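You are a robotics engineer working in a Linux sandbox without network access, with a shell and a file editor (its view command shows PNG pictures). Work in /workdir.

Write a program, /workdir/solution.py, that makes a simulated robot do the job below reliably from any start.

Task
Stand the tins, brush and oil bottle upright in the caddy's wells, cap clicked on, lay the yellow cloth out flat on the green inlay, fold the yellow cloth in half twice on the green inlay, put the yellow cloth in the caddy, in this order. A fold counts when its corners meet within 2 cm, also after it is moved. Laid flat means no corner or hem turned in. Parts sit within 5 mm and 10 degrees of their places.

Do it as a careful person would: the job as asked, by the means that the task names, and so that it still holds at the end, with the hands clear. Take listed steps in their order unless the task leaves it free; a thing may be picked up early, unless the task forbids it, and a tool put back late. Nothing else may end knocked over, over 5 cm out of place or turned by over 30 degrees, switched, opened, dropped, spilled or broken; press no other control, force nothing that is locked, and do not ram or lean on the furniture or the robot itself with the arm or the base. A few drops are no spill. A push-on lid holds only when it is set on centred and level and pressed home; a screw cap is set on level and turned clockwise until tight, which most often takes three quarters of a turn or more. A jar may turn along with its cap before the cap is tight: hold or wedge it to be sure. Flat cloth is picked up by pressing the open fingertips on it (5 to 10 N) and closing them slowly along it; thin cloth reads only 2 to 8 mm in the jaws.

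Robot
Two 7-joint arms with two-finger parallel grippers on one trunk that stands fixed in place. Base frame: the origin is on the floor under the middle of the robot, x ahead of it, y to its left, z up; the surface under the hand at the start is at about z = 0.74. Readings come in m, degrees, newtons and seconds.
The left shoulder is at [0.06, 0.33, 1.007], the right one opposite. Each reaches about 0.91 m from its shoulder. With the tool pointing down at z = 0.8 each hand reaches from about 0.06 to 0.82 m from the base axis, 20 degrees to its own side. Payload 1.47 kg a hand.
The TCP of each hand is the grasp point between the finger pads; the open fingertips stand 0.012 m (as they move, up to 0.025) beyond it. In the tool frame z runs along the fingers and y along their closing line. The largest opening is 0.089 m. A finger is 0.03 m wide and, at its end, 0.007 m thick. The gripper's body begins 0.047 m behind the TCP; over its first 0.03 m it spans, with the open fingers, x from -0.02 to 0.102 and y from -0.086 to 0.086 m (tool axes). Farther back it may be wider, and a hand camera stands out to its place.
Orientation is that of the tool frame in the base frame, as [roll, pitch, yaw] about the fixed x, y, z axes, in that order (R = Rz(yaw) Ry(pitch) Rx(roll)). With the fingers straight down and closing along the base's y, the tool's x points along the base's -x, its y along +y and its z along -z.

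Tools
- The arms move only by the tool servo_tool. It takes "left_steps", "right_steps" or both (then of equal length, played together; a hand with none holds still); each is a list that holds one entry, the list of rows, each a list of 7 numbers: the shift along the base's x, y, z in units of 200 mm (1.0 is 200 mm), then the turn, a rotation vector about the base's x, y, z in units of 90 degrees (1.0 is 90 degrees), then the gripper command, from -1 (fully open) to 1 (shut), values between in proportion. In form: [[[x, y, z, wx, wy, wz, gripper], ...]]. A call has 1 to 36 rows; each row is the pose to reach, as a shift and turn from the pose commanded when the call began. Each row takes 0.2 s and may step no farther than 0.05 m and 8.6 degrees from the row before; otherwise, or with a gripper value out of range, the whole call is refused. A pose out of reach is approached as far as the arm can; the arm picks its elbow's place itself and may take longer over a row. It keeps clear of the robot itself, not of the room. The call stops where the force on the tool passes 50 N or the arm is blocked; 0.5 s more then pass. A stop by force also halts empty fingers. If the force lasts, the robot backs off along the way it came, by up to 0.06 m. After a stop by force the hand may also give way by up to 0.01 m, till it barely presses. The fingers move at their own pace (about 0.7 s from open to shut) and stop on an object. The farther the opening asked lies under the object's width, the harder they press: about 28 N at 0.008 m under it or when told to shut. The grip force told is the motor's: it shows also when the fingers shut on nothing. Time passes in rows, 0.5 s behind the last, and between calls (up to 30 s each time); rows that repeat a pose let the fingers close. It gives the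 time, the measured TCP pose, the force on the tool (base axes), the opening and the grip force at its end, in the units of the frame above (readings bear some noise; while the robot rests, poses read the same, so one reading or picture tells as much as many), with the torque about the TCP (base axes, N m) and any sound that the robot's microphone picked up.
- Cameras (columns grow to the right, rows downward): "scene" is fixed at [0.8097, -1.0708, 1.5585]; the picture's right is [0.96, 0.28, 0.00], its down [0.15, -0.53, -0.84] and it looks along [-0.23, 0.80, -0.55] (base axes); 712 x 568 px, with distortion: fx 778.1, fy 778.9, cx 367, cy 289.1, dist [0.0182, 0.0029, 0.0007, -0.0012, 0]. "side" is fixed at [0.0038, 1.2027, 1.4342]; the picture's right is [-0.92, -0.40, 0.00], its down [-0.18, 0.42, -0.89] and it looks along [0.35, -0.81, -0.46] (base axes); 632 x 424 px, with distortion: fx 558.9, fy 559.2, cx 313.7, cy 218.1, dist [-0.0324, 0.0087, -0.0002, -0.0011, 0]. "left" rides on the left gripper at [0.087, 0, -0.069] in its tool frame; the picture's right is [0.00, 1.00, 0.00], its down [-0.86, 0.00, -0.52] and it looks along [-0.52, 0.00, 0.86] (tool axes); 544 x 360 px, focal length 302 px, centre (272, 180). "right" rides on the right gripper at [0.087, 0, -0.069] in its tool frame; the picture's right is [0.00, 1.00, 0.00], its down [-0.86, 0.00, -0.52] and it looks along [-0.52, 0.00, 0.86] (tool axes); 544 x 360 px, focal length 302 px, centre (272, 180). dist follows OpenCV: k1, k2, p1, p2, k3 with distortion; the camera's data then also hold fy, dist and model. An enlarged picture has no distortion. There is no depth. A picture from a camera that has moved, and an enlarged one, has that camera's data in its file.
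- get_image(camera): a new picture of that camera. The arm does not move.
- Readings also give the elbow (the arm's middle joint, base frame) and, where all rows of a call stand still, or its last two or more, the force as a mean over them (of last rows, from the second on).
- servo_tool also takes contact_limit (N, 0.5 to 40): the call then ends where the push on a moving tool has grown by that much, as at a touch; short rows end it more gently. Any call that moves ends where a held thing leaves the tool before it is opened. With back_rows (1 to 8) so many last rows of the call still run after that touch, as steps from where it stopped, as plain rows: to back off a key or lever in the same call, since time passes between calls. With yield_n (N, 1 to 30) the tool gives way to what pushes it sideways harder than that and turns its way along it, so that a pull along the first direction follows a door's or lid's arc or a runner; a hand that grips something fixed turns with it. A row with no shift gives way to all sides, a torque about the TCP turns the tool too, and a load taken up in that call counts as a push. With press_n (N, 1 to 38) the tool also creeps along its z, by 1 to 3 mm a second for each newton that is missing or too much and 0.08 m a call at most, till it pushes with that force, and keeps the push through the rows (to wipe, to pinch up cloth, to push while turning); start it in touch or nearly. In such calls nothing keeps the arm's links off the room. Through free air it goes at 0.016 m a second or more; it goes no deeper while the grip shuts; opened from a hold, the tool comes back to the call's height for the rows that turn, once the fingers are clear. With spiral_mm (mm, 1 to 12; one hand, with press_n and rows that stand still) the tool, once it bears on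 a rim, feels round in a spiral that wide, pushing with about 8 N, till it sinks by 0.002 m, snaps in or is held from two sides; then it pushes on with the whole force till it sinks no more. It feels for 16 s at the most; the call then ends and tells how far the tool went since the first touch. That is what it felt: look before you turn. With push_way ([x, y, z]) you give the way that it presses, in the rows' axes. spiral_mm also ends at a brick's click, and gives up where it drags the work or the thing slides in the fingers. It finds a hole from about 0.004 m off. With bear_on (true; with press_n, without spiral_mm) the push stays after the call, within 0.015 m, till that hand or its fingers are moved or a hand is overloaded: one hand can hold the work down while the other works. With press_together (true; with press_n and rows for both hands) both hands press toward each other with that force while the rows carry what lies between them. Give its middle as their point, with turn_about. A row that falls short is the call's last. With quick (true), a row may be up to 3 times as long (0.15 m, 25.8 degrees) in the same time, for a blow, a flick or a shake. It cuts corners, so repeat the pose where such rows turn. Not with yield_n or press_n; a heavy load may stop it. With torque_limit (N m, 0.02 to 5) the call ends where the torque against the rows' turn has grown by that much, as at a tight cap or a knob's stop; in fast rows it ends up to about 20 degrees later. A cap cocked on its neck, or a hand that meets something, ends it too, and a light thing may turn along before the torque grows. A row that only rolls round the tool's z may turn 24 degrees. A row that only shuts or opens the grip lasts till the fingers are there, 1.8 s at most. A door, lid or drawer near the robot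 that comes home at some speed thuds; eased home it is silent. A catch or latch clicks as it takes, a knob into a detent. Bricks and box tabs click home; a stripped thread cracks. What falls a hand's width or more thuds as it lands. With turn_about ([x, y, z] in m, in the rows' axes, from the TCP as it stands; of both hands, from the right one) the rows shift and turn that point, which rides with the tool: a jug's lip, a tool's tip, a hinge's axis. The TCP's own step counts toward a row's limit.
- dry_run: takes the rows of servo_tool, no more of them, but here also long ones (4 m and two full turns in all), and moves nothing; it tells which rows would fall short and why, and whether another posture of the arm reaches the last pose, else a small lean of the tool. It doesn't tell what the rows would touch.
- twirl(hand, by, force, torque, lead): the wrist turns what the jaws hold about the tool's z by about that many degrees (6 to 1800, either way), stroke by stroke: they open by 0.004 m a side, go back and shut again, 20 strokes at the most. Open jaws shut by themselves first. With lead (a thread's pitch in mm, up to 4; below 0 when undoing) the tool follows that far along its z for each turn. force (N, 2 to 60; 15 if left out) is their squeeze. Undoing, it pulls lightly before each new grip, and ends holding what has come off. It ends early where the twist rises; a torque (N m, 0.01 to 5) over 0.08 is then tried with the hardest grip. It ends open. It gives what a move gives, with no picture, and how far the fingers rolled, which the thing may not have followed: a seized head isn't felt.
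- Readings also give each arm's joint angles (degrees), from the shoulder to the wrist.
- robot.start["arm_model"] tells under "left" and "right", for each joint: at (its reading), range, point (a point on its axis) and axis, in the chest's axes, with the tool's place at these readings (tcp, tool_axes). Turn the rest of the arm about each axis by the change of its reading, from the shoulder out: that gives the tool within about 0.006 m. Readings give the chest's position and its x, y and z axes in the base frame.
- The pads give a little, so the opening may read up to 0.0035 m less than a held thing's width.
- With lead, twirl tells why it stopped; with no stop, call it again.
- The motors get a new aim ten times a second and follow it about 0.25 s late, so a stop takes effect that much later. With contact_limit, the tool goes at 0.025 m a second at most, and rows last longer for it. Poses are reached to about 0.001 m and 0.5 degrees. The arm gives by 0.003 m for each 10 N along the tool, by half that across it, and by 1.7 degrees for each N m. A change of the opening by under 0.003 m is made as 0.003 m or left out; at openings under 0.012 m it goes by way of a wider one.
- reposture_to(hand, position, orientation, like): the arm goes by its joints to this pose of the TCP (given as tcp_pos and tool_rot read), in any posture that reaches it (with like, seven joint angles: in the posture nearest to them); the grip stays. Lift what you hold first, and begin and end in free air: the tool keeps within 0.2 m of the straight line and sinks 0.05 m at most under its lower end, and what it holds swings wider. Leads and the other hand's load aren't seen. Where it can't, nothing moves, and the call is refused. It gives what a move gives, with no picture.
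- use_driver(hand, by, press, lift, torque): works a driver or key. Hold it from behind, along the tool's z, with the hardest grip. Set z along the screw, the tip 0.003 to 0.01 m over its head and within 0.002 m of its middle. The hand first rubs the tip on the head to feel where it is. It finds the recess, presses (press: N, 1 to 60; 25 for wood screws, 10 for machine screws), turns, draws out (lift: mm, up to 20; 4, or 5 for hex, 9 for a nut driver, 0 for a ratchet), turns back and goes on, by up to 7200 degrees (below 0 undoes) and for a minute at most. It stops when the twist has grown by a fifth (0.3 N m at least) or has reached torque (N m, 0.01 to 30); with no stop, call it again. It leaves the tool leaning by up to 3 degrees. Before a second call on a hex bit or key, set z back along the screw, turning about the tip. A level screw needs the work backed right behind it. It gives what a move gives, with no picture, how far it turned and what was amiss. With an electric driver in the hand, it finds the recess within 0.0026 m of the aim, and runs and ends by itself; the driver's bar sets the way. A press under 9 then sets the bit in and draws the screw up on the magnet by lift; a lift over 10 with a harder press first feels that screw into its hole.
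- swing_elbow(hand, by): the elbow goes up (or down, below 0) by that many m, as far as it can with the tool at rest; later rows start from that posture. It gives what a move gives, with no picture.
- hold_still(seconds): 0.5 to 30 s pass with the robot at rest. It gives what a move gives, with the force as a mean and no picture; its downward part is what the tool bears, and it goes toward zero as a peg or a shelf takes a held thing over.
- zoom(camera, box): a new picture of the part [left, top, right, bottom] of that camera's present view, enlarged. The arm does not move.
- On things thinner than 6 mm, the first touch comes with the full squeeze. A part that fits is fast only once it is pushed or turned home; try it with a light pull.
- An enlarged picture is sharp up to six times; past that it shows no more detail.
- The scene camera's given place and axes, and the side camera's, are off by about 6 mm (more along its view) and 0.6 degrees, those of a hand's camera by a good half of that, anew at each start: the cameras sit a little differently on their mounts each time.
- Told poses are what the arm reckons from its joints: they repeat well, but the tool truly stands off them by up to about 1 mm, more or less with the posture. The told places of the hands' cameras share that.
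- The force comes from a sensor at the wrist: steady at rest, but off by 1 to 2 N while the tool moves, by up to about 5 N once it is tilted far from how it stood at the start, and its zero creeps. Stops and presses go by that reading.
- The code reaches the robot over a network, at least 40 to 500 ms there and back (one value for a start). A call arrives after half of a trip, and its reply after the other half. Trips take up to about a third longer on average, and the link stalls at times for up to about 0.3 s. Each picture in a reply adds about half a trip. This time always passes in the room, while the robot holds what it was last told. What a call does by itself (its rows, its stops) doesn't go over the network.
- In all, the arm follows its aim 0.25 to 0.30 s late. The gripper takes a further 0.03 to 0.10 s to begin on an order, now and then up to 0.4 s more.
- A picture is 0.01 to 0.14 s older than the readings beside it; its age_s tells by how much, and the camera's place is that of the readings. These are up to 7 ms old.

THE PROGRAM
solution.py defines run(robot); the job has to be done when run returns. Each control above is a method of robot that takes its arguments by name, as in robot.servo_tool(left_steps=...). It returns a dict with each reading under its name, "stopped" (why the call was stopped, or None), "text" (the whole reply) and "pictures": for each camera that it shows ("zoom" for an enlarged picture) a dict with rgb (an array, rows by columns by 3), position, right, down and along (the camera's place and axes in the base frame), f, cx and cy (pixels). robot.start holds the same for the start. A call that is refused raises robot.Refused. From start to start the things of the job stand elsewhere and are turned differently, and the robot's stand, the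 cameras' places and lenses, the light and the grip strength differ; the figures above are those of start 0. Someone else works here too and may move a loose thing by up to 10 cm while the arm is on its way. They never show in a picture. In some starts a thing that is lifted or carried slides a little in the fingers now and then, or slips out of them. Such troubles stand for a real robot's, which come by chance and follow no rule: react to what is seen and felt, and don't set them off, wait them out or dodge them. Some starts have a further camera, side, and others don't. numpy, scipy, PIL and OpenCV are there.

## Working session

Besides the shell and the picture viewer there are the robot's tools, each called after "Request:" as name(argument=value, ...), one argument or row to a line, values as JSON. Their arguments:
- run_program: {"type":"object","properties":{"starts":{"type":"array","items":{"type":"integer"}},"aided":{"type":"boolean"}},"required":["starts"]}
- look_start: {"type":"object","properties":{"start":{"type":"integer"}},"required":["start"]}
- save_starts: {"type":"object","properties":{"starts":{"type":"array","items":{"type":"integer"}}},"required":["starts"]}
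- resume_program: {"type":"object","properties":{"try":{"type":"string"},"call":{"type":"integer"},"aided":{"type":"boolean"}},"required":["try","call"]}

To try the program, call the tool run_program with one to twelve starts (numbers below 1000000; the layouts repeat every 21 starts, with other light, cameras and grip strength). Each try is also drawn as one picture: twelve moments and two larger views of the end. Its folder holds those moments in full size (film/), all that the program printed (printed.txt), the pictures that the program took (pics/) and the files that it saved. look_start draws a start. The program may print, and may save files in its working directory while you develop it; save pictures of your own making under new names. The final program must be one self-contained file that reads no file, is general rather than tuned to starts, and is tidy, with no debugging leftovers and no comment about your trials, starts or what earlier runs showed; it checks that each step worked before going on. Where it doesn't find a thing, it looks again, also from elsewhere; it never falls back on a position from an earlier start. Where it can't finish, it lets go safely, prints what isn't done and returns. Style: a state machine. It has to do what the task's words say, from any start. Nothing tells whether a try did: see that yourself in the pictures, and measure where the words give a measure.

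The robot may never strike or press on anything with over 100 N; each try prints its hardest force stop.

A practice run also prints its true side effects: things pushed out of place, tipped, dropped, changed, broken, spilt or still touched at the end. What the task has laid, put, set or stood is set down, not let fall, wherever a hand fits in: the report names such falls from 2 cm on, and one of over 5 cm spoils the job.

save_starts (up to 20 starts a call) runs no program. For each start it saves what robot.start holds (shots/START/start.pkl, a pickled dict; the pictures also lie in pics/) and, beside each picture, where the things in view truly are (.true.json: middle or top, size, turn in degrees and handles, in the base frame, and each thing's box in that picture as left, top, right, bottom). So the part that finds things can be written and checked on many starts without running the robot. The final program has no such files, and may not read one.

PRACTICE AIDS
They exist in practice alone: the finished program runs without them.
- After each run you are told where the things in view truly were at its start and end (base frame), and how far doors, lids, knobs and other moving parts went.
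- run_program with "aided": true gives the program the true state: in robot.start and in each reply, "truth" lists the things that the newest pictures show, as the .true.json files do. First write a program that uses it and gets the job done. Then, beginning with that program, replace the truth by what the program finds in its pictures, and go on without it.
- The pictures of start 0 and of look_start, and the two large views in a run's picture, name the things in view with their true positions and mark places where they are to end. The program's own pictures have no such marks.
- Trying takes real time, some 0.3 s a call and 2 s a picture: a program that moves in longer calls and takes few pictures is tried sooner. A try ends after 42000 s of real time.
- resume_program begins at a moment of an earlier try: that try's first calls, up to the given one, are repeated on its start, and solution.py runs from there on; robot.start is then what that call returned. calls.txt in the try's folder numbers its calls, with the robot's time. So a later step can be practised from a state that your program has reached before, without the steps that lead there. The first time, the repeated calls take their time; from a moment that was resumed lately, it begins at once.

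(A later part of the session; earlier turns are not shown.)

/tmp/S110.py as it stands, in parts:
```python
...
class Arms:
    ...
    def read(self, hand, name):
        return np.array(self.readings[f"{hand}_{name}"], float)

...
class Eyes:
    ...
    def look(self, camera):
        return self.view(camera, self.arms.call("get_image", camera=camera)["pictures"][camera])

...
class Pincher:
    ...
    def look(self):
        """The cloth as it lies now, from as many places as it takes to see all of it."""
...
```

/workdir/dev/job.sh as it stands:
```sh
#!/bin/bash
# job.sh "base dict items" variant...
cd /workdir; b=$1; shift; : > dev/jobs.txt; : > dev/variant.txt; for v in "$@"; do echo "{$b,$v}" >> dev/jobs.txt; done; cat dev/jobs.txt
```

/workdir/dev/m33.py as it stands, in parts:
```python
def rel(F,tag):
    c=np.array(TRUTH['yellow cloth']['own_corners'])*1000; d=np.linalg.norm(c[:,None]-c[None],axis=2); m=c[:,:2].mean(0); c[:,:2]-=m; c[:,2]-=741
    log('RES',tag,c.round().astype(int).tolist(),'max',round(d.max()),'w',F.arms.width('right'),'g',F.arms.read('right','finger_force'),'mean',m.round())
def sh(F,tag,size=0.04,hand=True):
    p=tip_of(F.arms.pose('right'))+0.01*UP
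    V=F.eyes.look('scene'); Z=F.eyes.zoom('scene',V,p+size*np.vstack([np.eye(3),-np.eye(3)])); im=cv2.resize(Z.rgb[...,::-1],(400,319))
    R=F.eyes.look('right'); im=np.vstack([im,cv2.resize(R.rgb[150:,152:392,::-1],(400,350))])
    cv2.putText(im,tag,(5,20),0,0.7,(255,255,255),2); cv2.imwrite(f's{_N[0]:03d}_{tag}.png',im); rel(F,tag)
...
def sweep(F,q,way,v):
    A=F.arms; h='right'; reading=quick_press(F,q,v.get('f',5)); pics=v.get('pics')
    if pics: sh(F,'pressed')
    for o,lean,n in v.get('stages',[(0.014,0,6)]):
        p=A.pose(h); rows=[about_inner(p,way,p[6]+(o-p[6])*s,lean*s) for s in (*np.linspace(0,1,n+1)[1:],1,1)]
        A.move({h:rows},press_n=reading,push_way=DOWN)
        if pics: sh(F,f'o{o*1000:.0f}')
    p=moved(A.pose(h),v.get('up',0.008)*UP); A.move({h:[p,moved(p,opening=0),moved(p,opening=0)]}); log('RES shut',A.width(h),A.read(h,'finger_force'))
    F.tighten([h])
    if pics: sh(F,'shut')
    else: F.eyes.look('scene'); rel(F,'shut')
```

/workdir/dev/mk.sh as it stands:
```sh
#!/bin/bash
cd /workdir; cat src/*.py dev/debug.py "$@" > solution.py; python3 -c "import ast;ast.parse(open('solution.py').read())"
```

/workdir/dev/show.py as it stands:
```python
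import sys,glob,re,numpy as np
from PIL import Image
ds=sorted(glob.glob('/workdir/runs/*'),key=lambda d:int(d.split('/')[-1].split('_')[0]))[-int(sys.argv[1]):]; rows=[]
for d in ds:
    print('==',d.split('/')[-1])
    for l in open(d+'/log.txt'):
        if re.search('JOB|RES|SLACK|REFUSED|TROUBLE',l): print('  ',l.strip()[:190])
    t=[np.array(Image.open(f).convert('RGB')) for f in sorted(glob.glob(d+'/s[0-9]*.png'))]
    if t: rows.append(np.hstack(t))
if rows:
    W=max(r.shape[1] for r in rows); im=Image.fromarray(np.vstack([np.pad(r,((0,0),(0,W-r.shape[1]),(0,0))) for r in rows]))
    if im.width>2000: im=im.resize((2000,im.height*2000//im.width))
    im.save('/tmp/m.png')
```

```bash
cd /workdir; cat src/70_cloth.py
```

```text
# ----------------------------------------------------------------------------
# Seeing the inlay and the cloth
# ----------------------------------------------------------------------------

LONG, SHORT = 0.412, 0.297
FARTHEST = 0.858
Corner = collections.namedtuple("Corner", "tip sides sharp")


def cloth_coloured(rgb):
    r, g, b, _ = shares(rgb)
    return (r - b > 0.22) & (r > g) & (r - g < 0.25)


class Inlay:
    """The green inlay: its corner nearest to the robot's right, and the lane on it that is free of other things."""

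    def __init__(self, near, right, left, others):
        self.near, self.right, self.left, self.others = near, right, left, others

    @classmethod
    def find(cls, view, table):
        plan = Plan((0.15, -0.5), (1.1, 0.7), 0.002)
        points = plan.points(table)
        seen = view.sees(points)
        green, yellow = (view.sample(view.colours[name], points) > 0.5 for name in ("green", "yellow"))
        found = pieces(opened(closed(green, 3), 4), 15000)
        if not found:
            return None
        edges = []
        for mask, valid in ((found[0], seen & ~yellow), (found[0].T, (seen & ~yellow).T)):
            first, lines = mask.argmax(0), np.arange(mask.shape[1])
            bordered = (first > 5) & valid[first - 5, lines]
            if bordered.sum() < 40:
                return None
            edges.append(np.percentile(first[bordered], 15) - 1.5)
        near, right = plan.place(edges)
        ahead, aside = points[..., 0] - near, points[..., 1] - right
        lane = (ahead > 0.01) & (ahead < 0.5) & (aside > SHORT) & (aside < 0.6)
        others = opened(lane & seen & ~found[0] & ~closed(yellow, 3), 6)
        return cls(near, right, points[others][:, 1].min(initial=right + 0.6), points[::6, ::6][others[::6, ::6]] + 0.012 * UP)

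    def middle(self, span):
        """The y along which a cloth of this width is laid: well onto the inlay, as far as the right arm reaches."""
        handy = np.sqrt((FARTHEST - 0.015) ** 2 - (self.near + LONG - SHOULDER["right"][0]) ** 2) + SHOULDER["right"][1]
        return min(np.clip(handy, self.right + 0.02, self.right + 0.05) + span / 2, (self.right + self.left) / 2)

    def overhang(self, points):
        """How far points lie beyond the lane's near, right and left border."""
        return np.array([self.near - points[:, 0].min(), self.right - points[:, 1].min(), points[:, 1].max() - self.left])

    def clearance(self, centres, radii):
        return gap_between((centres, radii), (self.others, np.full(len(self.others), 0.026))) if len(self.others) else 1.0


class Sheet:
    """The cloth as it is seen from above: its outline on the table, and the corners of that outline."""

    def __init__(self, plan, mask, whole):
        self.plan, self.mask, self.whole = plan, mask, whole
        self.area = mask.sum() * plan.cell ** 2
        self.middle = plan.place(np.argwhere(mask).mean(0))
        border = ndimage.gaussian_filter1d(plan.place(outline(mask)), 1.5, axis=0, mode="wrap")
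        run = np.concatenate([[0], np.cumsum(np.linalg.norm(np.roll(border, -1, 0) - border, axis=1))])
        marks = np.arange(0, run[-1], 0.001)
        self.border = np.stack([np.interp(marks, run[:-1], c, period=run[-1]) for c in border.T], 1)

    @classmethod
    def find(cls, views, plan, level):
        """The largest yellow patch; each picture fills in what those before it do not show."""
        picture, seen = np.zeros((*plan.shape, 3), np.uint8), np.zeros(plan.shape, bool)
        for view in views:
            laid, valid = plan.lay(view, level)
            picture[valid & ~seen] = np.clip(laid * (view.grey.mean() / view.grey), 0, 255)[valid & ~seen]
            seen |= valid
        found = pieces(opened(cloth_coloured(picture) & seen, 1), 0.006 / plan.cell ** 2)
        if not found:
            return None
        mask = ndimage.binary_fill_holes(found[0])
        return cls(plan, mask, not (mask & ~ndimage.binary_erosion(seen, iterations=5)).any())

    def corners(self):
        """The outline's outward bends; `sharp` (0 to 1) tells how much each is like one of the cloth's own."""
        border, found = self.border, []
        back, on = np.roll(border, 18, 0) - border, np.roll(border, -18, 0) - border
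        cosine = (back * on).sum(1) / np.linalg.norm(back, axis=1) / np.linalg.norm(on, axis=1)
        outer = self.plan.value(self.mask, border + (back + on) / 3) > 0.5
        peaks = (cosine == ndimage.maximum_filter1d(cosine, 25, mode="wrap")) & (cosine > -0.88) & outer
        for k in np.flatnonzero(peaks):
            runs = [border[(k + s * np.arange(5, 27)) % len(border)] for s in (-1, 1)]
            sides = np.array([unit(run[11:].mean(0) - run[:11].mean(0)) for run in runs])
            normals = np.array([across(side) for side in sides])
            feet = np.array([run.mean(0) for run in runs])
            tip = np.linalg.lstsq(normals, (normals * feet).sum(1), rcond=None)[0]
            angle = np.degrees(np.arccos(np.clip(sides[0] @ sides[1], -1, 1)))
            blunt = np.linalg.norm(border - tip, axis=1).min()
            sharp = ramp(angle, 120, 100) * ramp(angle, 20, 70) * ramp(blunt, 0.009, 0.004)
            found.append(self.squared(Corner(tip if blunt < 0.004 else border[k], sides, float(sharp))))
        return found

    def squared(self, corner):
        """A corner of the nearly open cloth that is only rounded off, taken as if it were whole."""
        k = np.argmin(np.linalg.norm(self.quad - corner.tip, axis=1))
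        if corner.sharp < 0.8 and self.nearly_open and norm(self.quad[k] - corner.tip) < 0.019:
            return Corner(self.quad[k], np.array([unit(self.quad[(k + s) % 4] - self.quad[k]) for s in (-1, 1)]), 0.8)
        return corner

    def box(self):
        """The corners of the smallest rectangle round the outline: near right, near left, far left, far right."""
        points = cv2.boxPoints(cv2.minAreaRect((1000 * self.border).astype(np.float32))) / 1000
        return np.array(sorted(points, key=lambda p: (225 + 45 - azimuth(p - points.mean(0))) % 360), float)

    def quad(self):
        """Like the box, but with each side laid along the outline."""
        sides = []
        for a, b in zip(self.box, np.roll(self.box, -1, 0)):
            share = (self.border - a) @ (b - a) / norm(b - a) ** 2
            depth = np.abs((self.border - a) @ across(unit(b - a)))
            points = self.border[(np.abs(share - 0.5) < 0.43) & (depth < 0.045)]
            if len(points) < 500 * norm(b - a):
                return self.box
            fit = cv2.fitLine((1000 * points).astype(np.float32), cv2.DIST_HUBER, 1.5, 0.01, 0.001).ravel()
            sides.append((*across(fit[:2]), across(fit[:2]) @ fit[2:] / 1000))
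        return np.array([np.linalg.solve(pair[:, :2], pair[:, 2]) for pair in np.stack([np.roll(sides, 1, 0), sides], 1)])

    def point(self, ahead, aside):
        """A point by its shares of the way from the near side to the far one, and from the right to the left."""
        return np.array([(1 - ahead) * (1 - aside), (1 - ahead) * aside, ahead * aside, ahead * (1 - aside)]) @ self.quad

    def length(self, aside=0.5):
        return norm(self.point(1, aside) - self.point(0, aside))

    def width(self, ahead=0.5):
        return norm(self.point(ahead, 1) - self.point(ahead, 0))

    def off_outline(self, xy):
        return float(np.linalg.norm(self.border - xy, axis=1).min())

    @property
    def nearly_open(self):
        return self.area > max(0.76 * LONG * SHORT, 0.93 * self.length() * self.width())

    def shortfalls(self):
        """How much is missing of the whole cloth's length and width, and at its corners beyond a mere curl."""
        return ([LONG - self.length(aside) for aside in (0.2, 0.8)] + [SHORT - self.width(ahead) for ahead in (0.3, 0.7)]
                + [self.off_outline(corner) - 0.005 for corner in self.quad])

    @property
    def flat(self):
        return self.area > 0.97 * LONG * SHORT and max(self.shortfalls()) < 0.0105

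    @property
    def foldable(self):
        """Whether it is flat but for far corners that stand up, which the first fold draws out again."""
        shortfalls = self.shortfalls()
        return self.area > 0.97 * LONG * SHORT and max(shortfalls[:6]) < 0.0105 and max(shortfalls[6:]) < 0.02

    @property
    def hemmed(self):
        """Whether it lies open but for a narrow hem that is turned in along a long side."""
        return self.area > 0.9 * LONG * SHORT and min(self.shortfalls()[2:4]) > 0.008

    @property
    def skew(self):
        """How far the far side stands to the left of the near one."""
        return (self.point(1, 0.5) - self.point(0, 0.5)) @ unit(self.point(0.5, 1) - self.point(0.5, 0))

    @property
    def doubled(self):
        """Whether it lies folded in even layers, which a pinch at its border would take together."""
        size = sorted((self.length(), self.width()))
        halves = np.array([(LONG / 2, SHORT), (SHORT / 2, LONG), (SHORT / 2, LONG / 2)])
        return self.area > 0.88 * np.prod(size) and np.abs(halves - size).max(1).min() < 0.025

    @property
    def spine(self):
        """The middle of the twice folded cloth's long side that lies ahead or to the right, and the way from it inward."""
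        ends = [(0.5, 0), (0.5, 1)] if self.length() > self.width() else [(1, 0.5), (0, 0.5)]
        return self.point(*ends[0]), unit(self.point(*ends[1]) - self.point(*ends[0]))

    def misfit(self, folds, hidden=0.0):
        """How far apart the corners are after one or two folds, by how much the cloth's size is off what is due.
        So much of its length and width may be hidden."""
        lengths, widths = ([side(share) for share in (0.1, 0.9)] for side in (self.length, self.width))
        if folds == 2 and lengths < widths:
            lengths, widths = widths, lengths
        length, width = LONG / 2 + 0.003, SHORT if folds == 1 else SHORT / 2 + 0.003
        along, aside = (max(0, max(sizes) - due, due - hidden - min(sizes)) for sizes, due in ((lengths, length), (widths, width)))
        return np.hypot(2 * along, folds * aside) + (self.area < 0.93 * (length - hidden) * (width - hidden))

    def left_corner(self, far):
        """The near or far left corner, with the ways from it along the left side and inward."""
        corner = self.point(far, 1)
        return corner, unit(self.point(1 - far, 1) - corner), unit(self.point(far, 0) - corner)

    def ledge(self, view, level, far):
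        """How far the top layer stands back from the left side at a corner; its edge shows as a step in brightness."""
        corner, along, inward = self.left_corner(far)
        light = np.log(view.rgb[..., :2].astype(np.float32).sum(-1) + 1)
        runs, depths, steps = np.arange(0.012, 0.075, 0.001)[:, None], np.arange(0, 0.042, 0.0005), []
        for slope in np.arange(-0.16, 0.09, 0.02):
            points = corner + runs[..., None] * along + (depths + slope * runs)[..., None] * inward
            rise = ndimage.gaussian_filter1d(view.sample(light, np.insert(points, 2, level, axis=-1)), 1.6, axis=1, order=1)
            rise -= ndimage.gaussian_filter1d(np.clip(rise, -0.01, 0.01), 8, axis=1)
            rise = np.percentile(rise, 35, axis=0) * (np.minimum(depths - 0.001, depths + slope * runs.max()) > 0.004)
            steps.append((rise.max(), depths[rise.argmax()]))
        step, depth = max(steps)
        log('   LEDGE', round(200 * step, 2), round(1000 * depth, 1))  #DBG
        return depth if step > 0.006 else 0.0
```

View /tmp/m.png

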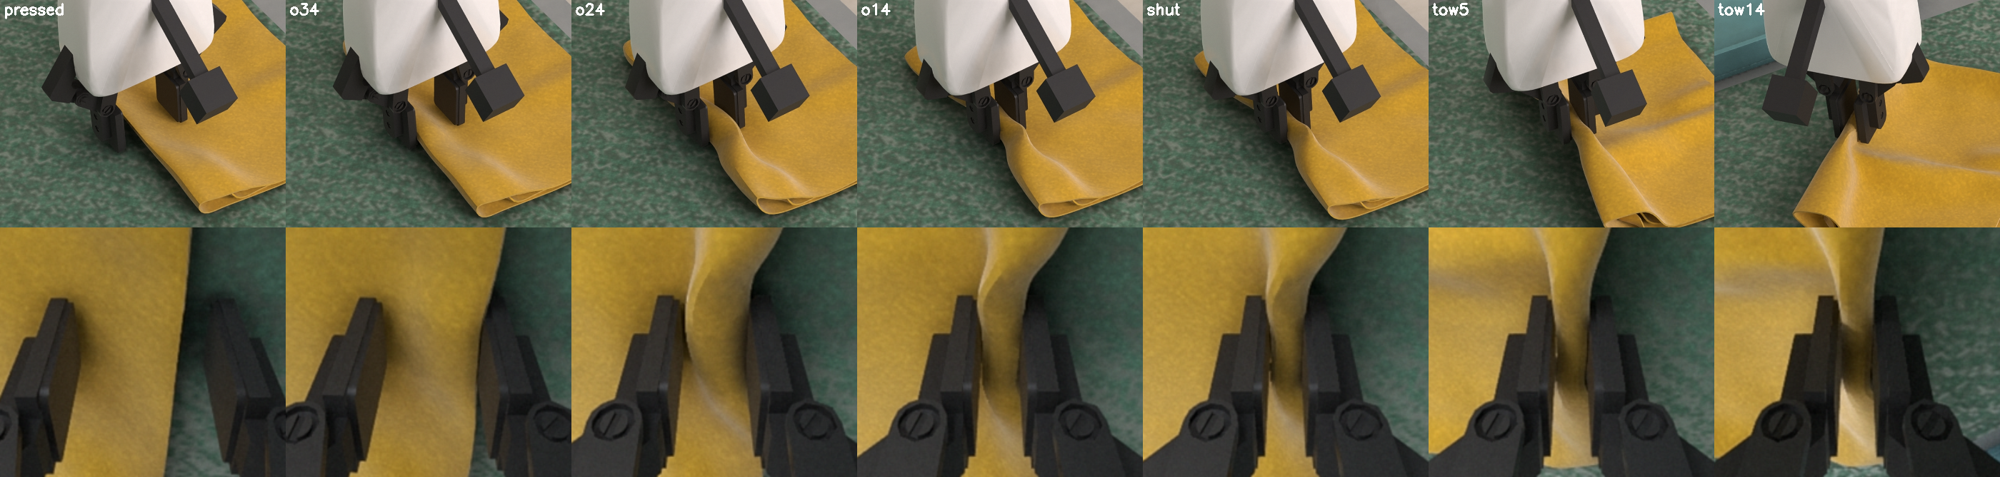

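```bash
cd /workdir; python3 - <<'E'
s=open('dev/m33.py').read()
s=s.replace("""    if pics: sh(F,'shut')
    else: F.eyes.look('scene'); rel(F,'shut')""","""    sh(F,'shut')""")
open('dev/m33.py','w').write(s)
E
dev/job.sh "'run':'108_start56','call':456" "'depth':0.022" "'depth':0.028" "'depth':0.043" "'stages':[(0.032,0,2),(0.024,12,4),(0.014,12,4)]" "'stages':[(0.014,20,8)],'depth':0.028" ; dev/mk.sh dev/lab2.py dev/m33.py
```

```text
{'run':'108_start56','call':456,'depth':0.022}
{'run':'108_start56','call':456,'depth':0.028}
{'run':'108_start56','call':456,'depth':0.043}
{'run':'108_start56','call':456,'stages':[(0.032,0,2),(0.024,12,4),(0.014,12,4)]}
{'run':'108_start56','call':456,'stages':[(0.014,20,8)],'depth':0.028}
```

Request:
resume_program(
  try="108_start56",
  call=456,
  aided=true,
)

```text
start 56: the program ran to its end; ended at 783 s after 12 calls; force stops 0; side effects: polishing cloth is still touched; picture: runs/112_start56/film.png
truly, at the start (base frame, m): polish tin middle [0.397, -0.172, 0.762], turned -141.0 degrees; wax tin middle [0.399, -0.354, 0.762], turned -179.0 degrees; oil bottle middle [0.41, -0.414, 0.782], turned -35.0 degrees; dusting brush middle [0.403, 0.003, 0.748], turned -14.0 degrees; black bottle cap middle [0.346, -0.107, 0.749], turned -164.0 degrees; yellow cloth middle [0.527, 0.049, 0.76], its own corners [[0.459, 0.07, 0.741], [0.447, -0.049, 0.748], [0.57, -0.025, 0.741], [0.535, 0.196, 0.751]], 22% lying open; green inlay top [0.638, 0.227, 0.74], turned -90.0 degrees; caddy top [0.598, -0.238, 0.745], turned -90.0 degrees; caddy middle [0.598, -0.27, 0.753], turned -90.0 degrees; blue t-shirt middle [0.545, 0.382, 0.762], its own corners (two of the hem, then the upper outer ends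) [[0.494, 0.359, 0.743], [0.549, 0.388, 0.742], [0.577, 0.32, 0.741], [0.501, 0.497, 0.741]], the middle of its top edge [0.59, 0.417, 0.742], 22% lying open
truly, at the end (base frame, m): polish tin middle [0.511, -0.371, 0.767], turned -141.0 degrees; wax tin middle [0.58, -0.371, 0.767], turned -178.0 degrees; oil bottle middle [0.642, -0.369, 0.787], turned -34.0 degrees; dusting brush middle [0.697, -0.368, 0.789], turned -74.0 degrees; black bottle cap middle [0.642, -0.369, 0.822], turned 137.0 degrees; yellow cloth middle [0.594, -0.236, 0.75], its own corners [[0.688, -0.16, 0.749], [0.684, -0.159, 0.749], [0.692, -0.162, 0.755], [0.691, -0.17, 0.749]], 25% lying open; green inlay top [0.638, 0.227, 0.74], turned -90.0 degrees; caddy top [0.597, -0.24, 0.745], turned -89.0 degrees; caddy middle [0.597, -0.272, 0.753], turned -89.0 degrees; blue t-shirt middle [0.545, 0.382, 0.762], its own corners (two of the hem, then the upper outer ends) [[0.494, 0.359, 0.743], [0.549, 0.388, 0.742], [0.577, 0.32, 0.741], [0.501, 0.497, 0.741]], the middle of its top edge [0.59, 0.417, 0.742], 22% lying open
```

```bash
cd /workdir; python3 dev/show.py 1
```

```text
== 112_start56
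   JOB {'run': '108_start56', 'call': 456, 'depth': 0.022}
   RES before [[-3, 0, 2], [-4, -6, 3], [-1, 4, 8], [7, 3, 2]] max 14 w 0.032 g 0.0 mean [376. 188.]
   RES press [-0.6 -1.   5.4] -0.78 tip z -0.2
   RES shut 0.0043 22.7
   RES shut [[-4, 0, 2], [-4, -6, 3], [0, 3, 7], [8, 3, 2]] max 14 w 0.0043 g 22.7 mean [376. 189.]
   RES laid [[-1, 2, 8], [-5, 4, 8], [3, 2, 14], [2, -8, 8]] max 13 w 0.0039 g 22.6 mean [ 689. -162.]
```

Request:
resume_program(
  try="108_start56",
  call=456,
  aided=true,
)

```text
start 56: the program ran to its end; ended at 782 s after 12 calls; force stops 0; side effects: polishing cloth is still touched; picture: runs/113_start56/film.png
truly, at the start (base frame, m): polish tin middle [0.397, -0.172, 0.762], turned -141.0 degrees; wax tin middle [0.399, -0.354, 0.762], turned -179.0 degrees; oil bottle middle [0.41, -0.414, 0.782], turned -35.0 degrees; dusting brush middle [0.403, 0.003, 0.748], turned -14.0 degrees; black bottle cap middle [0.346, -0.107, 0.749], turned -164.0 degrees; yellow cloth middle [0.527, 0.049, 0.76], its own corners [[0.459, 0.07, 0.741], [0.447, -0.049, 0.748], [0.57, -0.025, 0.741], [0.535, 0.196, 0.751]], 22% lying open; green inlay top [0.638, 0.227, 0.74], turned -90.0 degrees; caddy top [0.598, -0.238, 0.745], turned -90.0 degrees; caddy middle [0.598, -0.27, 0.753], turned -90.0 degrees; blue t-shirt middle [0.545, 0.382, 0.762], its own corners (two of the hem, then the upper outer ends) [[0.494, 0.359, 0.743], [0.549, 0.388, 0.742], [0.577, 0.32, 0.741], [0.501, 0.497, 0.741]], the middle of its top edge [0.59, 0.417, 0.742], 22% lying open
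truly, at the end (base frame, m): polish tin middle [0.511, -0.371, 0.767], turned -141.0 degrees; wax tin middle [0.58, -0.371, 0.767], turned -178.0 degrees; oil bottle middle [0.642, -0.369, 0.787], turned -34.0 degrees; dusting brush middle [0.697, -0.368, 0.789], turned -74.0 degrees; black bottle cap middle [0.642, -0.369, 0.822], turned 137.0 degrees; yellow cloth middle [0.595, -0.244, 0.75], its own corners [[0.686, -0.161, 0.748], [0.681, -0.162, 0.749], [0.705, -0.191, 0.751], [0.689, -0.175, 0.748]], 26% lying open; green inlay top [0.638, 0.227, 0.74], turned -90.0 degrees; caddy top [0.597, -0.24, 0.745], turned -89.0 degrees; caddy middle [0.597, -0.272, 0.753], turned -89.0 degrees; blue t-shirt middle [0.545, 0.382, 0.762], its own corners (two of the hem, then the upper outer ends) [[0.494, 0.359, 0.743], [0.549, 0.388, 0.742], [0.577, 0.32, 0.741], [0.501, 0.497, 0.741]], the middle of its top edge [0.59, 0.417, 0.742], 22% lying open
```

Request:
resume_program(
  try="108_start56",
  call=456,
  aided=true,
)

```text
start 56: the program ran to its end; ended at 783 s after 12 calls; force stops 0; side effects: polishing cloth is still touched; picture: runs/114_start56/film.png
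truly, at the start (base frame, m): polish tin middle [0.397, -0.172, 0.762], turned -141.0 degrees; wax tin middle [0.399, -0.354, 0.762], turned -179.0 degrees; oil bottle middle [0.41, -0.414, 0.782], turned -35.0 degrees; dusting brush middle [0.403, 0.003, 0.748], turned -14.0 degrees; black bottle cap middle [0.346, -0.107, 0.749], turned -164.0 degrees; yellow cloth middle [0.527, 0.049, 0.76], its own corners [[0.459, 0.07, 0.741], [0.447, -0.049, 0.748], [0.57, -0.025, 0.741], [0.535, 0.196, 0.751]], 22% lying open; green inlay top [0.638, 0.227, 0.74], turned -90.0 degrees; caddy top [0.598, -0.238, 0.745], turned -90.0 degrees; caddy middle [0.598, -0.27, 0.753], turned -90.0 degrees; blue t-shirt middle [0.545, 0.382, 0.762], its own corners (two of the hem, then the upper outer ends) [[0.494, 0.359, 0.743], [0.549, 0.388, 0.742], [0.577, 0.32, 0.741], [0.501, 0.497, 0.741]], the middle of its top edge [0.59, 0.417, 0.742], 22% lying open
truly, at the end (base frame, m): polish tin middle [0.511, -0.371, 0.767], turned -141.0 degrees; wax tin middle [0.58, -0.371, 0.767], turned -178.0 degrees; oil bottle middle [0.642, -0.369, 0.787], turned -34.0 degrees; dusting brush middle [0.697, -0.368, 0.789], turned -74.0 degrees; black bottle cap middle [0.642, -0.369, 0.822], turned 137.0 degrees; yellow cloth middle [0.594, -0.255, 0.752], its own corners [[0.688, -0.175, 0.755], [0.672, -0.18, 0.749], [0.684, -0.188, 0.76], [0.69, -0.18, 0.755]], 23% lying open; green inlay top [0.638, 0.227, 0.74], turned -90.0 degrees; caddy top [0.597, -0.24, 0.745], turned -89.0 degrees; caddy middle [0.597, -0.272, 0.753], turned -89.0 degrees; blue t-shirt middle [0.545, 0.382, 0.762], its own corners (two of the hem, then the upper outer ends) [[0.494, 0.359, 0.743], [0.549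, 0.388, 0.742], [0.577, 0.32, 0.741], [0.501, 0.497, 0.741]], the middle of its top edge [0.59, 0.417, 0.742], 22% lying open
```

Request:
resume_program(
  try="108_start56",
  call=456,
  aided=true,
)

```text
start 56: the program ran to its end; ended at 785 s after 14 calls; force stops 0; side effects: polishing cloth is still touched; picture: runs/115_start56/film.png
truly, at the start (base frame, m): polish tin middle [0.397, -0.172, 0.762], turned -141.0 degrees; wax tin middle [0.399, -0.354, 0.762], turned -179.0 degrees; oil bottle middle [0.41, -0.414, 0.782], turned -35.0 degrees; dusting brush middle [0.403, 0.003, 0.748], turned -14.0 degrees; black bottle cap middle [0.346, -0.107, 0.749], turned -164.0 degrees; yellow cloth middle [0.527, 0.049, 0.76], its own corners [[0.459, 0.07, 0.741], [0.447, -0.049, 0.748], [0.57, -0.025, 0.741], [0.535, 0.196, 0.751]], 22% lying open; green inlay top [0.638, 0.227, 0.74], turned -90.0 degrees; caddy top [0.598, -0.238, 0.745], turned -90.0 degrees; caddy middle [0.598, -0.27, 0.753], turned -90.0 degrees; blue t-shirt middle [0.545, 0.382, 0.762], its own corners (two of the hem, then the upper outer ends) [[0.494, 0.359, 0.743], [0.549, 0.388, 0.742], [0.577, 0.32, 0.741], [0.501, 0.497, 0.741]], the middle of its top edge [0.59, 0.417, 0.742], 22% lying open
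truly, at the end (base frame, m): polish tin middle [0.511, -0.371, 0.767], turned -141.0 degrees; wax tin middle [0.58, -0.371, 0.767], turned -178.0 degrees; oil bottle middle [0.642, -0.369, 0.787], turned -34.0 degrees; dusting brush middle [0.697, -0.368, 0.789], turned -74.0 degrees; black bottle cap middle [0.642, -0.369, 0.822], turned 137.0 degrees; yellow cloth middle [0.595, -0.239, 0.75], its own corners [[0.688, -0.159, 0.749], [0.683, -0.16, 0.75], [0.697, -0.178, 0.752], [0.691, -0.169, 0.749]], 26% lying open; green inlay top [0.638, 0.227, 0.74], turned -90.0 degrees; caddy top [0.597, -0.24, 0.745], turned -89.0 degrees; caddy middle [0.597, -0.272, 0.753], turned -89.0 degrees; blue t-shirt middle [0.545, 0.382, 0.762], its own corners (two of the hem, then the upper outer ends) [[0.494, 0.359, 0.743], [0.549, 0.388, 0.742], [0.577, 0.32, 0.741], [0.501, 0.497, 0.741]], the middle of its top edge [0.59, 0.417, 0.742], 22% lying open
```

Request:
resume_program(
  try="108_start56",
  call=456,
  aided=true,
)

```text
start 56: the program ran to its end; ended at 784 s after 12 calls; force stops 0; side effects: polishing cloth is still touched; picture: runs/116_start56/film.png
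truly, at the start (base frame, m): polish tin middle [0.397, -0.172, 0.762], turned -141.0 degrees; wax tin middle [0.399, -0.354, 0.762], turned -179.0 degrees; oil bottle middle [0.41, -0.414, 0.782], turned -35.0 degrees; dusting brush middle [0.403, 0.003, 0.748], turned -14.0 degrees; black bottle cap middle [0.346, -0.107, 0.749], turned -164.0 degrees; yellow cloth middle [0.527, 0.049, 0.76], its own corners [[0.459, 0.07, 0.741], [0.447, -0.049, 0.748], [0.57, -0.025, 0.741], [0.535, 0.196, 0.751]], 22% lying open; green inlay top [0.638, 0.227, 0.74], turned -90.0 degrees; caddy top [0.598, -0.238, 0.745], turned -90.0 degrees; caddy middle [0.598, -0.27, 0.753], turned -90.0 degrees; blue t-shirt middle [0.545, 0.382, 0.762], its own corners (two of the hem, then the upper outer ends) [[0.494, 0.359, 0.743], [0.549, 0.388, 0.742], [0.577, 0.32, 0.741], [0.501, 0.497, 0.741]], the middle of its top edge [0.59, 0.417, 0.742], 22% lying open
truly, at the end (base frame, m): polish tin middle [0.511, -0.371, 0.767], turned -141.0 degrees; wax tin middle [0.58, -0.371, 0.767], turned -178.0 degrees; oil bottle middle [0.642, -0.369, 0.787], turned -34.0 degrees; dusting brush middle [0.697, -0.368, 0.789], turned -74.0 degrees; black bottle cap middle [0.642, -0.369, 0.822], turned 137.0 degrees; yellow cloth middle [0.593, -0.239, 0.751], its own corners [[0.682, -0.157, 0.749], [0.677, -0.158, 0.75], [0.677, -0.166, 0.76], [0.686, -0.165, 0.749]], 24% lying open; green inlay top [0.638, 0.227, 0.74], turned -90.0 degrees; caddy top [0.597, -0.24, 0.745], turned -89.0 degrees; caddy middle [0.597, -0.272, 0.753], turned -89.0 degrees; blue t-shirt middle [0.545, 0.382, 0.762], its own corners (two of the hem, then the upper outer ends) [[0.494, 0.359, 0.743],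 [0.549, 0.388, 0.742], [0.577, 0.32, 0.741], [0.501, 0.497, 0.741]], the middle of its top edge [0.59, 0.417, 0.742], 22% lying open
```

```bash
cd /workdir; python3 dev/show.py 5; python3 - <<'E'
from PIL import Image
import glob,numpy as np
fs=[sorted(glob.glob(f'/workdir/runs/{k}_start56/s[0-9]*shut.png'))[0] for k in range(112,117)]
Image.fromarray(np.hstack([np.array(Image.open(f).convert('RGB')) for f in fs])).save('/tmp/m.png')
E
```

```text
== 112_start56
   JOB {'run': '108_start56', 'call': 456, 'depth': 0.022}
   RES before [[-3, 0, 2], [-4, -6, 3], [-1, 4, 8], [7, 3, 2]] max 14 w 0.032 g 0.0 mean [376. 188.]
   RES press [-0.6 -1.   5.4] -0.78 tip z -0.2
   RES shut 0.0043 22.7
   RES shut [[-4, 0, 2], [-4, -6, 3], [0, 3, 7], [8, 3, 2]] max 14 w 0.0043 g 22.7 mean [376. 189.]
   RES laid [[-1, 2, 8], [-5, 4, 8], [3, 2, 14], [2, -8, 8]] max 13 w 0.0039 g 22.6 mean [ 689. -162.]
== 113_start56
   JOB {'run': '108_start56', 'call': 456, 'depth': 0.028}
   RES before [[-3, 0, 2], [-4, -6, 3], [-1, 4, 8], [7, 3, 2]] max 14 w 0.0378 g 0.0 mean [376. 188.]
   RES press [-0.4 -1.3  4.9] -0.28 tip z -0.5
   RES shut 0.0109 20.5
   RES shut [[-4, 0, 2], [-4, -6, 3], [2, 2, 9], [7, 3, 2]] max 14 w 0.0109 g 20.5 mean [377. 189.]
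   RES laid [[-4, 11, 7], [-9, 10, 8], [15, -19, 10], [-1, -3, 7]] max 38 w 0.0039 g 5.4 mean [ 690. -172.]
== 114_start56
   JOB {'run': '108_start56', 'call': 456, 'depth': 0.043}
   RES before [[-3, 0, 2], [-4, -6, 3], [-1, 4, 8], [7, 3, 2]] max 14 w 0.053 g 0.0 mean [376. 188.]
   RES press [-1.4 -1.8  5.3] 0.72 tip z -0.7
   RES shut 0.0035 22.9
   RES shut [[-6, 3, 6], [-3, -9, 3], [4, 0, 13], [5, 7, 6]] max 18 w 0.0035 g 22.9 mean [365. 174.]
   RES laid [[4, 6, 14], [-12, 0, 8], [0, -8, 19], [6, 2, 14]] max 19 w 0.0035 g 23.0 mean [ 684. -180.]
== 115_start56
   JOB {'run': '108_start56', 'call': 456, 'stages': [(0.032, 0, 2), (0.024, 12, 4), (0.014, 12, 4)]}
   RES before [[-3, 0, 2], [-4, -6, 3], [-1, 4, 8], [7, 3, 2]] max 14 w 0.0441 g 0.0 mean [376. 188.]
   RES press [-0.6 -0.3  4.7] -0.45 tip z -0.3
   RES shut 0.0109 22.3
   RES shut [[-3, 0, 2], [-3, -6, 3], [-1, 4, 8], [7, 3, 2]] max 13 w 0.0109 g 22.3 mean [375. 188.]
   RES laid [[-2, 8, 8], [-7, 6, 9], [7, -12, 11], [1, -2, 8]] max 23 w 0.0101 g 22.4 mean [ 690. -166.]
== 116_start56
   JOB {'run': '108_start56', 'call': 456, 'stages': [(0.014, 20, 8)], 'depth': 0.028}
   RES before [[-3, 0, 2], [-4, -6, 3], [-1, 4, 8], [7, 3, 2]] max 14 w 0.0378 g 0.0 mean [376. 188.]
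   RES press [-0.4 -1.3  4.9] -0.28 tip z -0.5
   RES shut 0.0035 22.3
   RES shut [[-4, 1, 3], [-4, -5, 3], [0, 0, 9], [6, 4, 3]] max 13 w 0.0035 g 22.3 mean [376. 187.]
   RES laid [[2, 4, 8], [-4, 4, 9], [-4, -4, 19], [6, -4, 8]] max 15 w 0.0031 g 22.5 mean [ 680. -162.]
```

View /tmp/m.png

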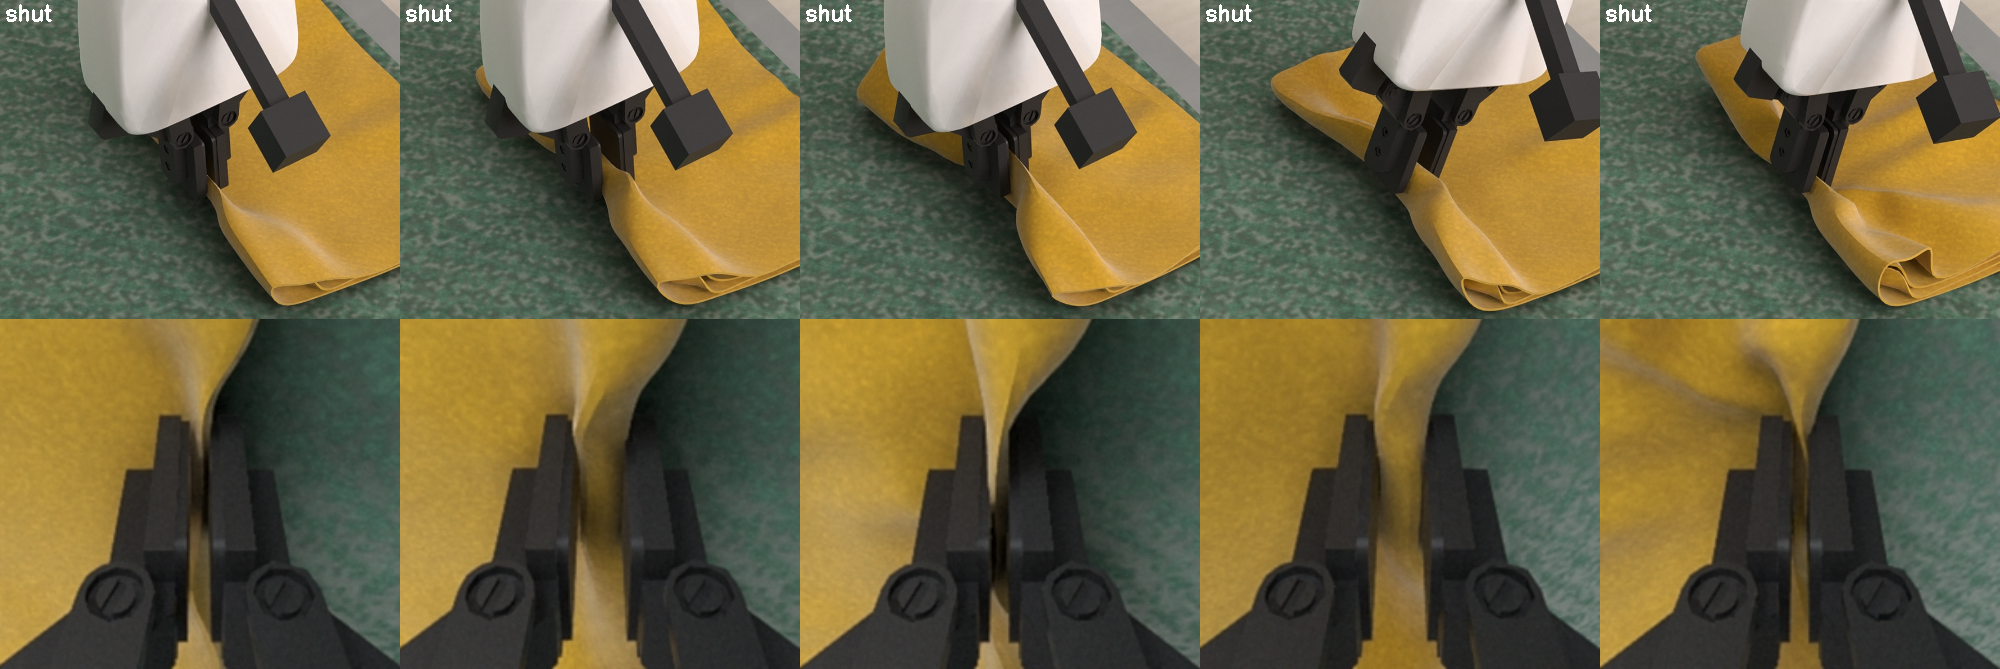

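```bash
cd /workdir; cat dev/lab18.py; cat dev/flow.py; cat dev/debug.py | head -80
```

```text
Job.PATIENCE=2500
Job.MISFIT={1:0.02,2:0.045}
def _chk(self):
    self.sheet,self.ledge=self.folder.in_tray()
    n=self.tries[self.smooth_cloth]
    if self.sheet is not None: log('   TRAYFIT',round(1000*self.sheet.misfit(2,0.01),1))
    if self.sheet is not None and self.ledge>0.009 and n<3: return self.smooth_cloth
    self.done=True
    return self.finish
Job.check_cloth=_chk
def run(robot):
    truth0(robot); J=Job(robot); J.run(); print('rounds',J.rounds,int(time.monotonic()-J.began))
import sys,re,glob,numpy as np
for d in sorted(glob.glob('/workdir/runs/'+sys.argv[1]),key=lambda d:int(d.split('start')[-1])):
    out=[];state=''
    for l in open(d+'/log.txt'):
        t=l.split()
        if not t: continue
        if t[0]=='=====':
            state=t[1]
            m={'settle_cloth':'s','crease_cloth':'K','smooth_cloth':'m','fold_cloth_again':'G','press_cloth':'i','square_cloth':'q','fold_cloth':'F','stow_cloth':'STOW'}.get(state)
            if m: out.append(m)
        if t[0]=='choose': out.append('c')
        if t[0]=='PINCH' and state=='spread_cloth' and t[1] in('3','4','8','9'): out.append('p' if t[1] in '34' else 'f')
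        if t[0]=='TAUT': out.append(f'({float(t[1])*100:.0f})')
        if t[0]=='TROUBLE': out.append('!')
        if t[0]=='UNWIND': out.append('U')
        if t[0]=='SHEET':
            s=f' {t[1][1:]}:{float(t[3])*100:.0f}'
            m=re.search(r'pairs (.*)',l)
            if m:
                p=eval(m.group(1))
                if max(p)<120: s+=f'<<{max(p)}>>'
                elif max(p[:2])<60: s+=f'<{p[0]},{p[1]}>'
            out.append(s)
    print(d.split('start')[-1],''.join(out)[:900])

# ---- development only
import time as _time, pickle as _pickle
_LOG=open('log.txt','w')
def log(*a):
    print(*a,file=_LOG); _LOG.flush()
_call0=Arms.call
_N=[0]; _T0=_time.time(); TRUTH={}
def _call(self,name,**k):
    t=_time.time()
    try: r=_call0(self,name,**k)
    except Trouble as e:
        log('REFUSED',e); raise
    _N[0]+=1
    s=f'#{_N[0]} {name} t={r.get("time_s")} real{_time.time()-t:.0f}'
    if name=='servo_tool':
        s+=' '+str({a:b for a,b in k.items() if 'steps' not in a} or '')
        for h in HANDS:
            if h+'_steps' in k:
                s+=f' n{len(k[h+"_steps"][0])} {h[0].upper()}{np.round(self.pose(h)[:3],4).tolist()}{np.round(self.pose(h)[3:6]).astype(int).tolist()} F{r[h+"_wrist_force"]} w{r[h+"_width"]} g{r[h+"_finger_force"]}'
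        extra=[l for l in r['text'].split('\n') if not l.startswith(('time_s','left_','right_','chest','left joints','right joints'))]
        if extra: s+=' | '+' '.join(extra)[:200]
    elif name=='dry_run': s+=' '+r['text'][:400]
    else: s+=' '+str(k)
    if r.get('truth'):
        for x in r['truth']:
            TRUTH[x['name']+('T' if 'top' in x else '')]=x
    log(s)
    return r
Arms.call=_call
for _x in []: pass
def truth0(robot):
    for x in robot.start.get('truth',[]): TRUTH[x['name']+('T' if 'top' in x else '')]=x
def logcloth(tag=''):
    if 'yellow cloth' not in TRUTH: return None
    t=TRUTH['yellow cloth']; c=np.array(t['own_corners'])
    log('   CLOTH',tag,t['own_corners'],t['lies_open'],t['top_z'],'sides',np.round(np.linalg.norm(c-np.roll(c,-1,0),axis=1),3))
    return c

NAMES={POLISH:'polish tin',WAX:'wax tin',BOTTLE:'oil bottle',CAP:'black bottle cap',BRUSH:'dusting brush'}
def logtruth(shape,place):
    t=TRUTH.get(NAMES[shape])
    if t: log('      vs truth',np.round((place[0]-t['centre'])*1000,1),'truth',t['centre'],t['yaw'],t['tilt'])
_K=[0]
def keep(tag,*things):
    _pickle.dump((things,TRUTH.get('yellow cloth')),open(f'k{_K[0]:02d}_{tag}.pkl','wb')); log('   kept',_K[0],tag); _K[0]+=1
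def bare(v):
    return {k:x for k,x in v.__dict__.items() if k not in ('tones','colours','clear')}
def logsheet(F,S,views,tag='look'):
    keep(tag,[bare(v) for v in views],(F.inlay.near,F.inlay.right-0.33*(tag=='tray')))
    if S is None: return
    o=np.array([F.inlay.near,F.inlay.right]); t=TRUTH.get('yellow cloth'); s=''
    if t:
        c=np.array(t['own_corners']); d=np.linalg.norm(c[:,None]-c[None],axis=2)
        s=f" | open {t['lies_open']} c {((c-[*o,0.741])*1000).round().astype(int).tolist()} pairs {[round(1000*d[i,j]) for i,j in ((0,3),(1,2),(0,1),(2,3),(0,2),(1,3))]}"
    log(f"   SHEET k{_K[0]-1} area {S.area/LONG/SHORT:.3f} L {[round(1000*S.length(a)) for a in (0.1,0.9)]} W {[round(1000*S.width(a)) for a in (0.1,0.9)]} short {[round(v*1000) for v in S.shortfalls()] if S.nearly_open else ''} over {(F.inlay.overhang(S.border)*1000).round().astype(int).tolist()}"+s)
def logcloth2(F,tag):
    if 'yellow cloth' not in TRUTH: return
    F.arms.call('get_image',camera='scene'); o=np.array([F.inlay.near,F.inlay.right,0.741])
    log('   ',tag,((np.array(TRUTH['yellow cloth']['own_corners'])-o)*1000).round().astype(int).tolist(),'tips',[((tip_of(F.arms.pose(h))-o)*1000).round().astype(int).tolist() for h in HANDS])
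```

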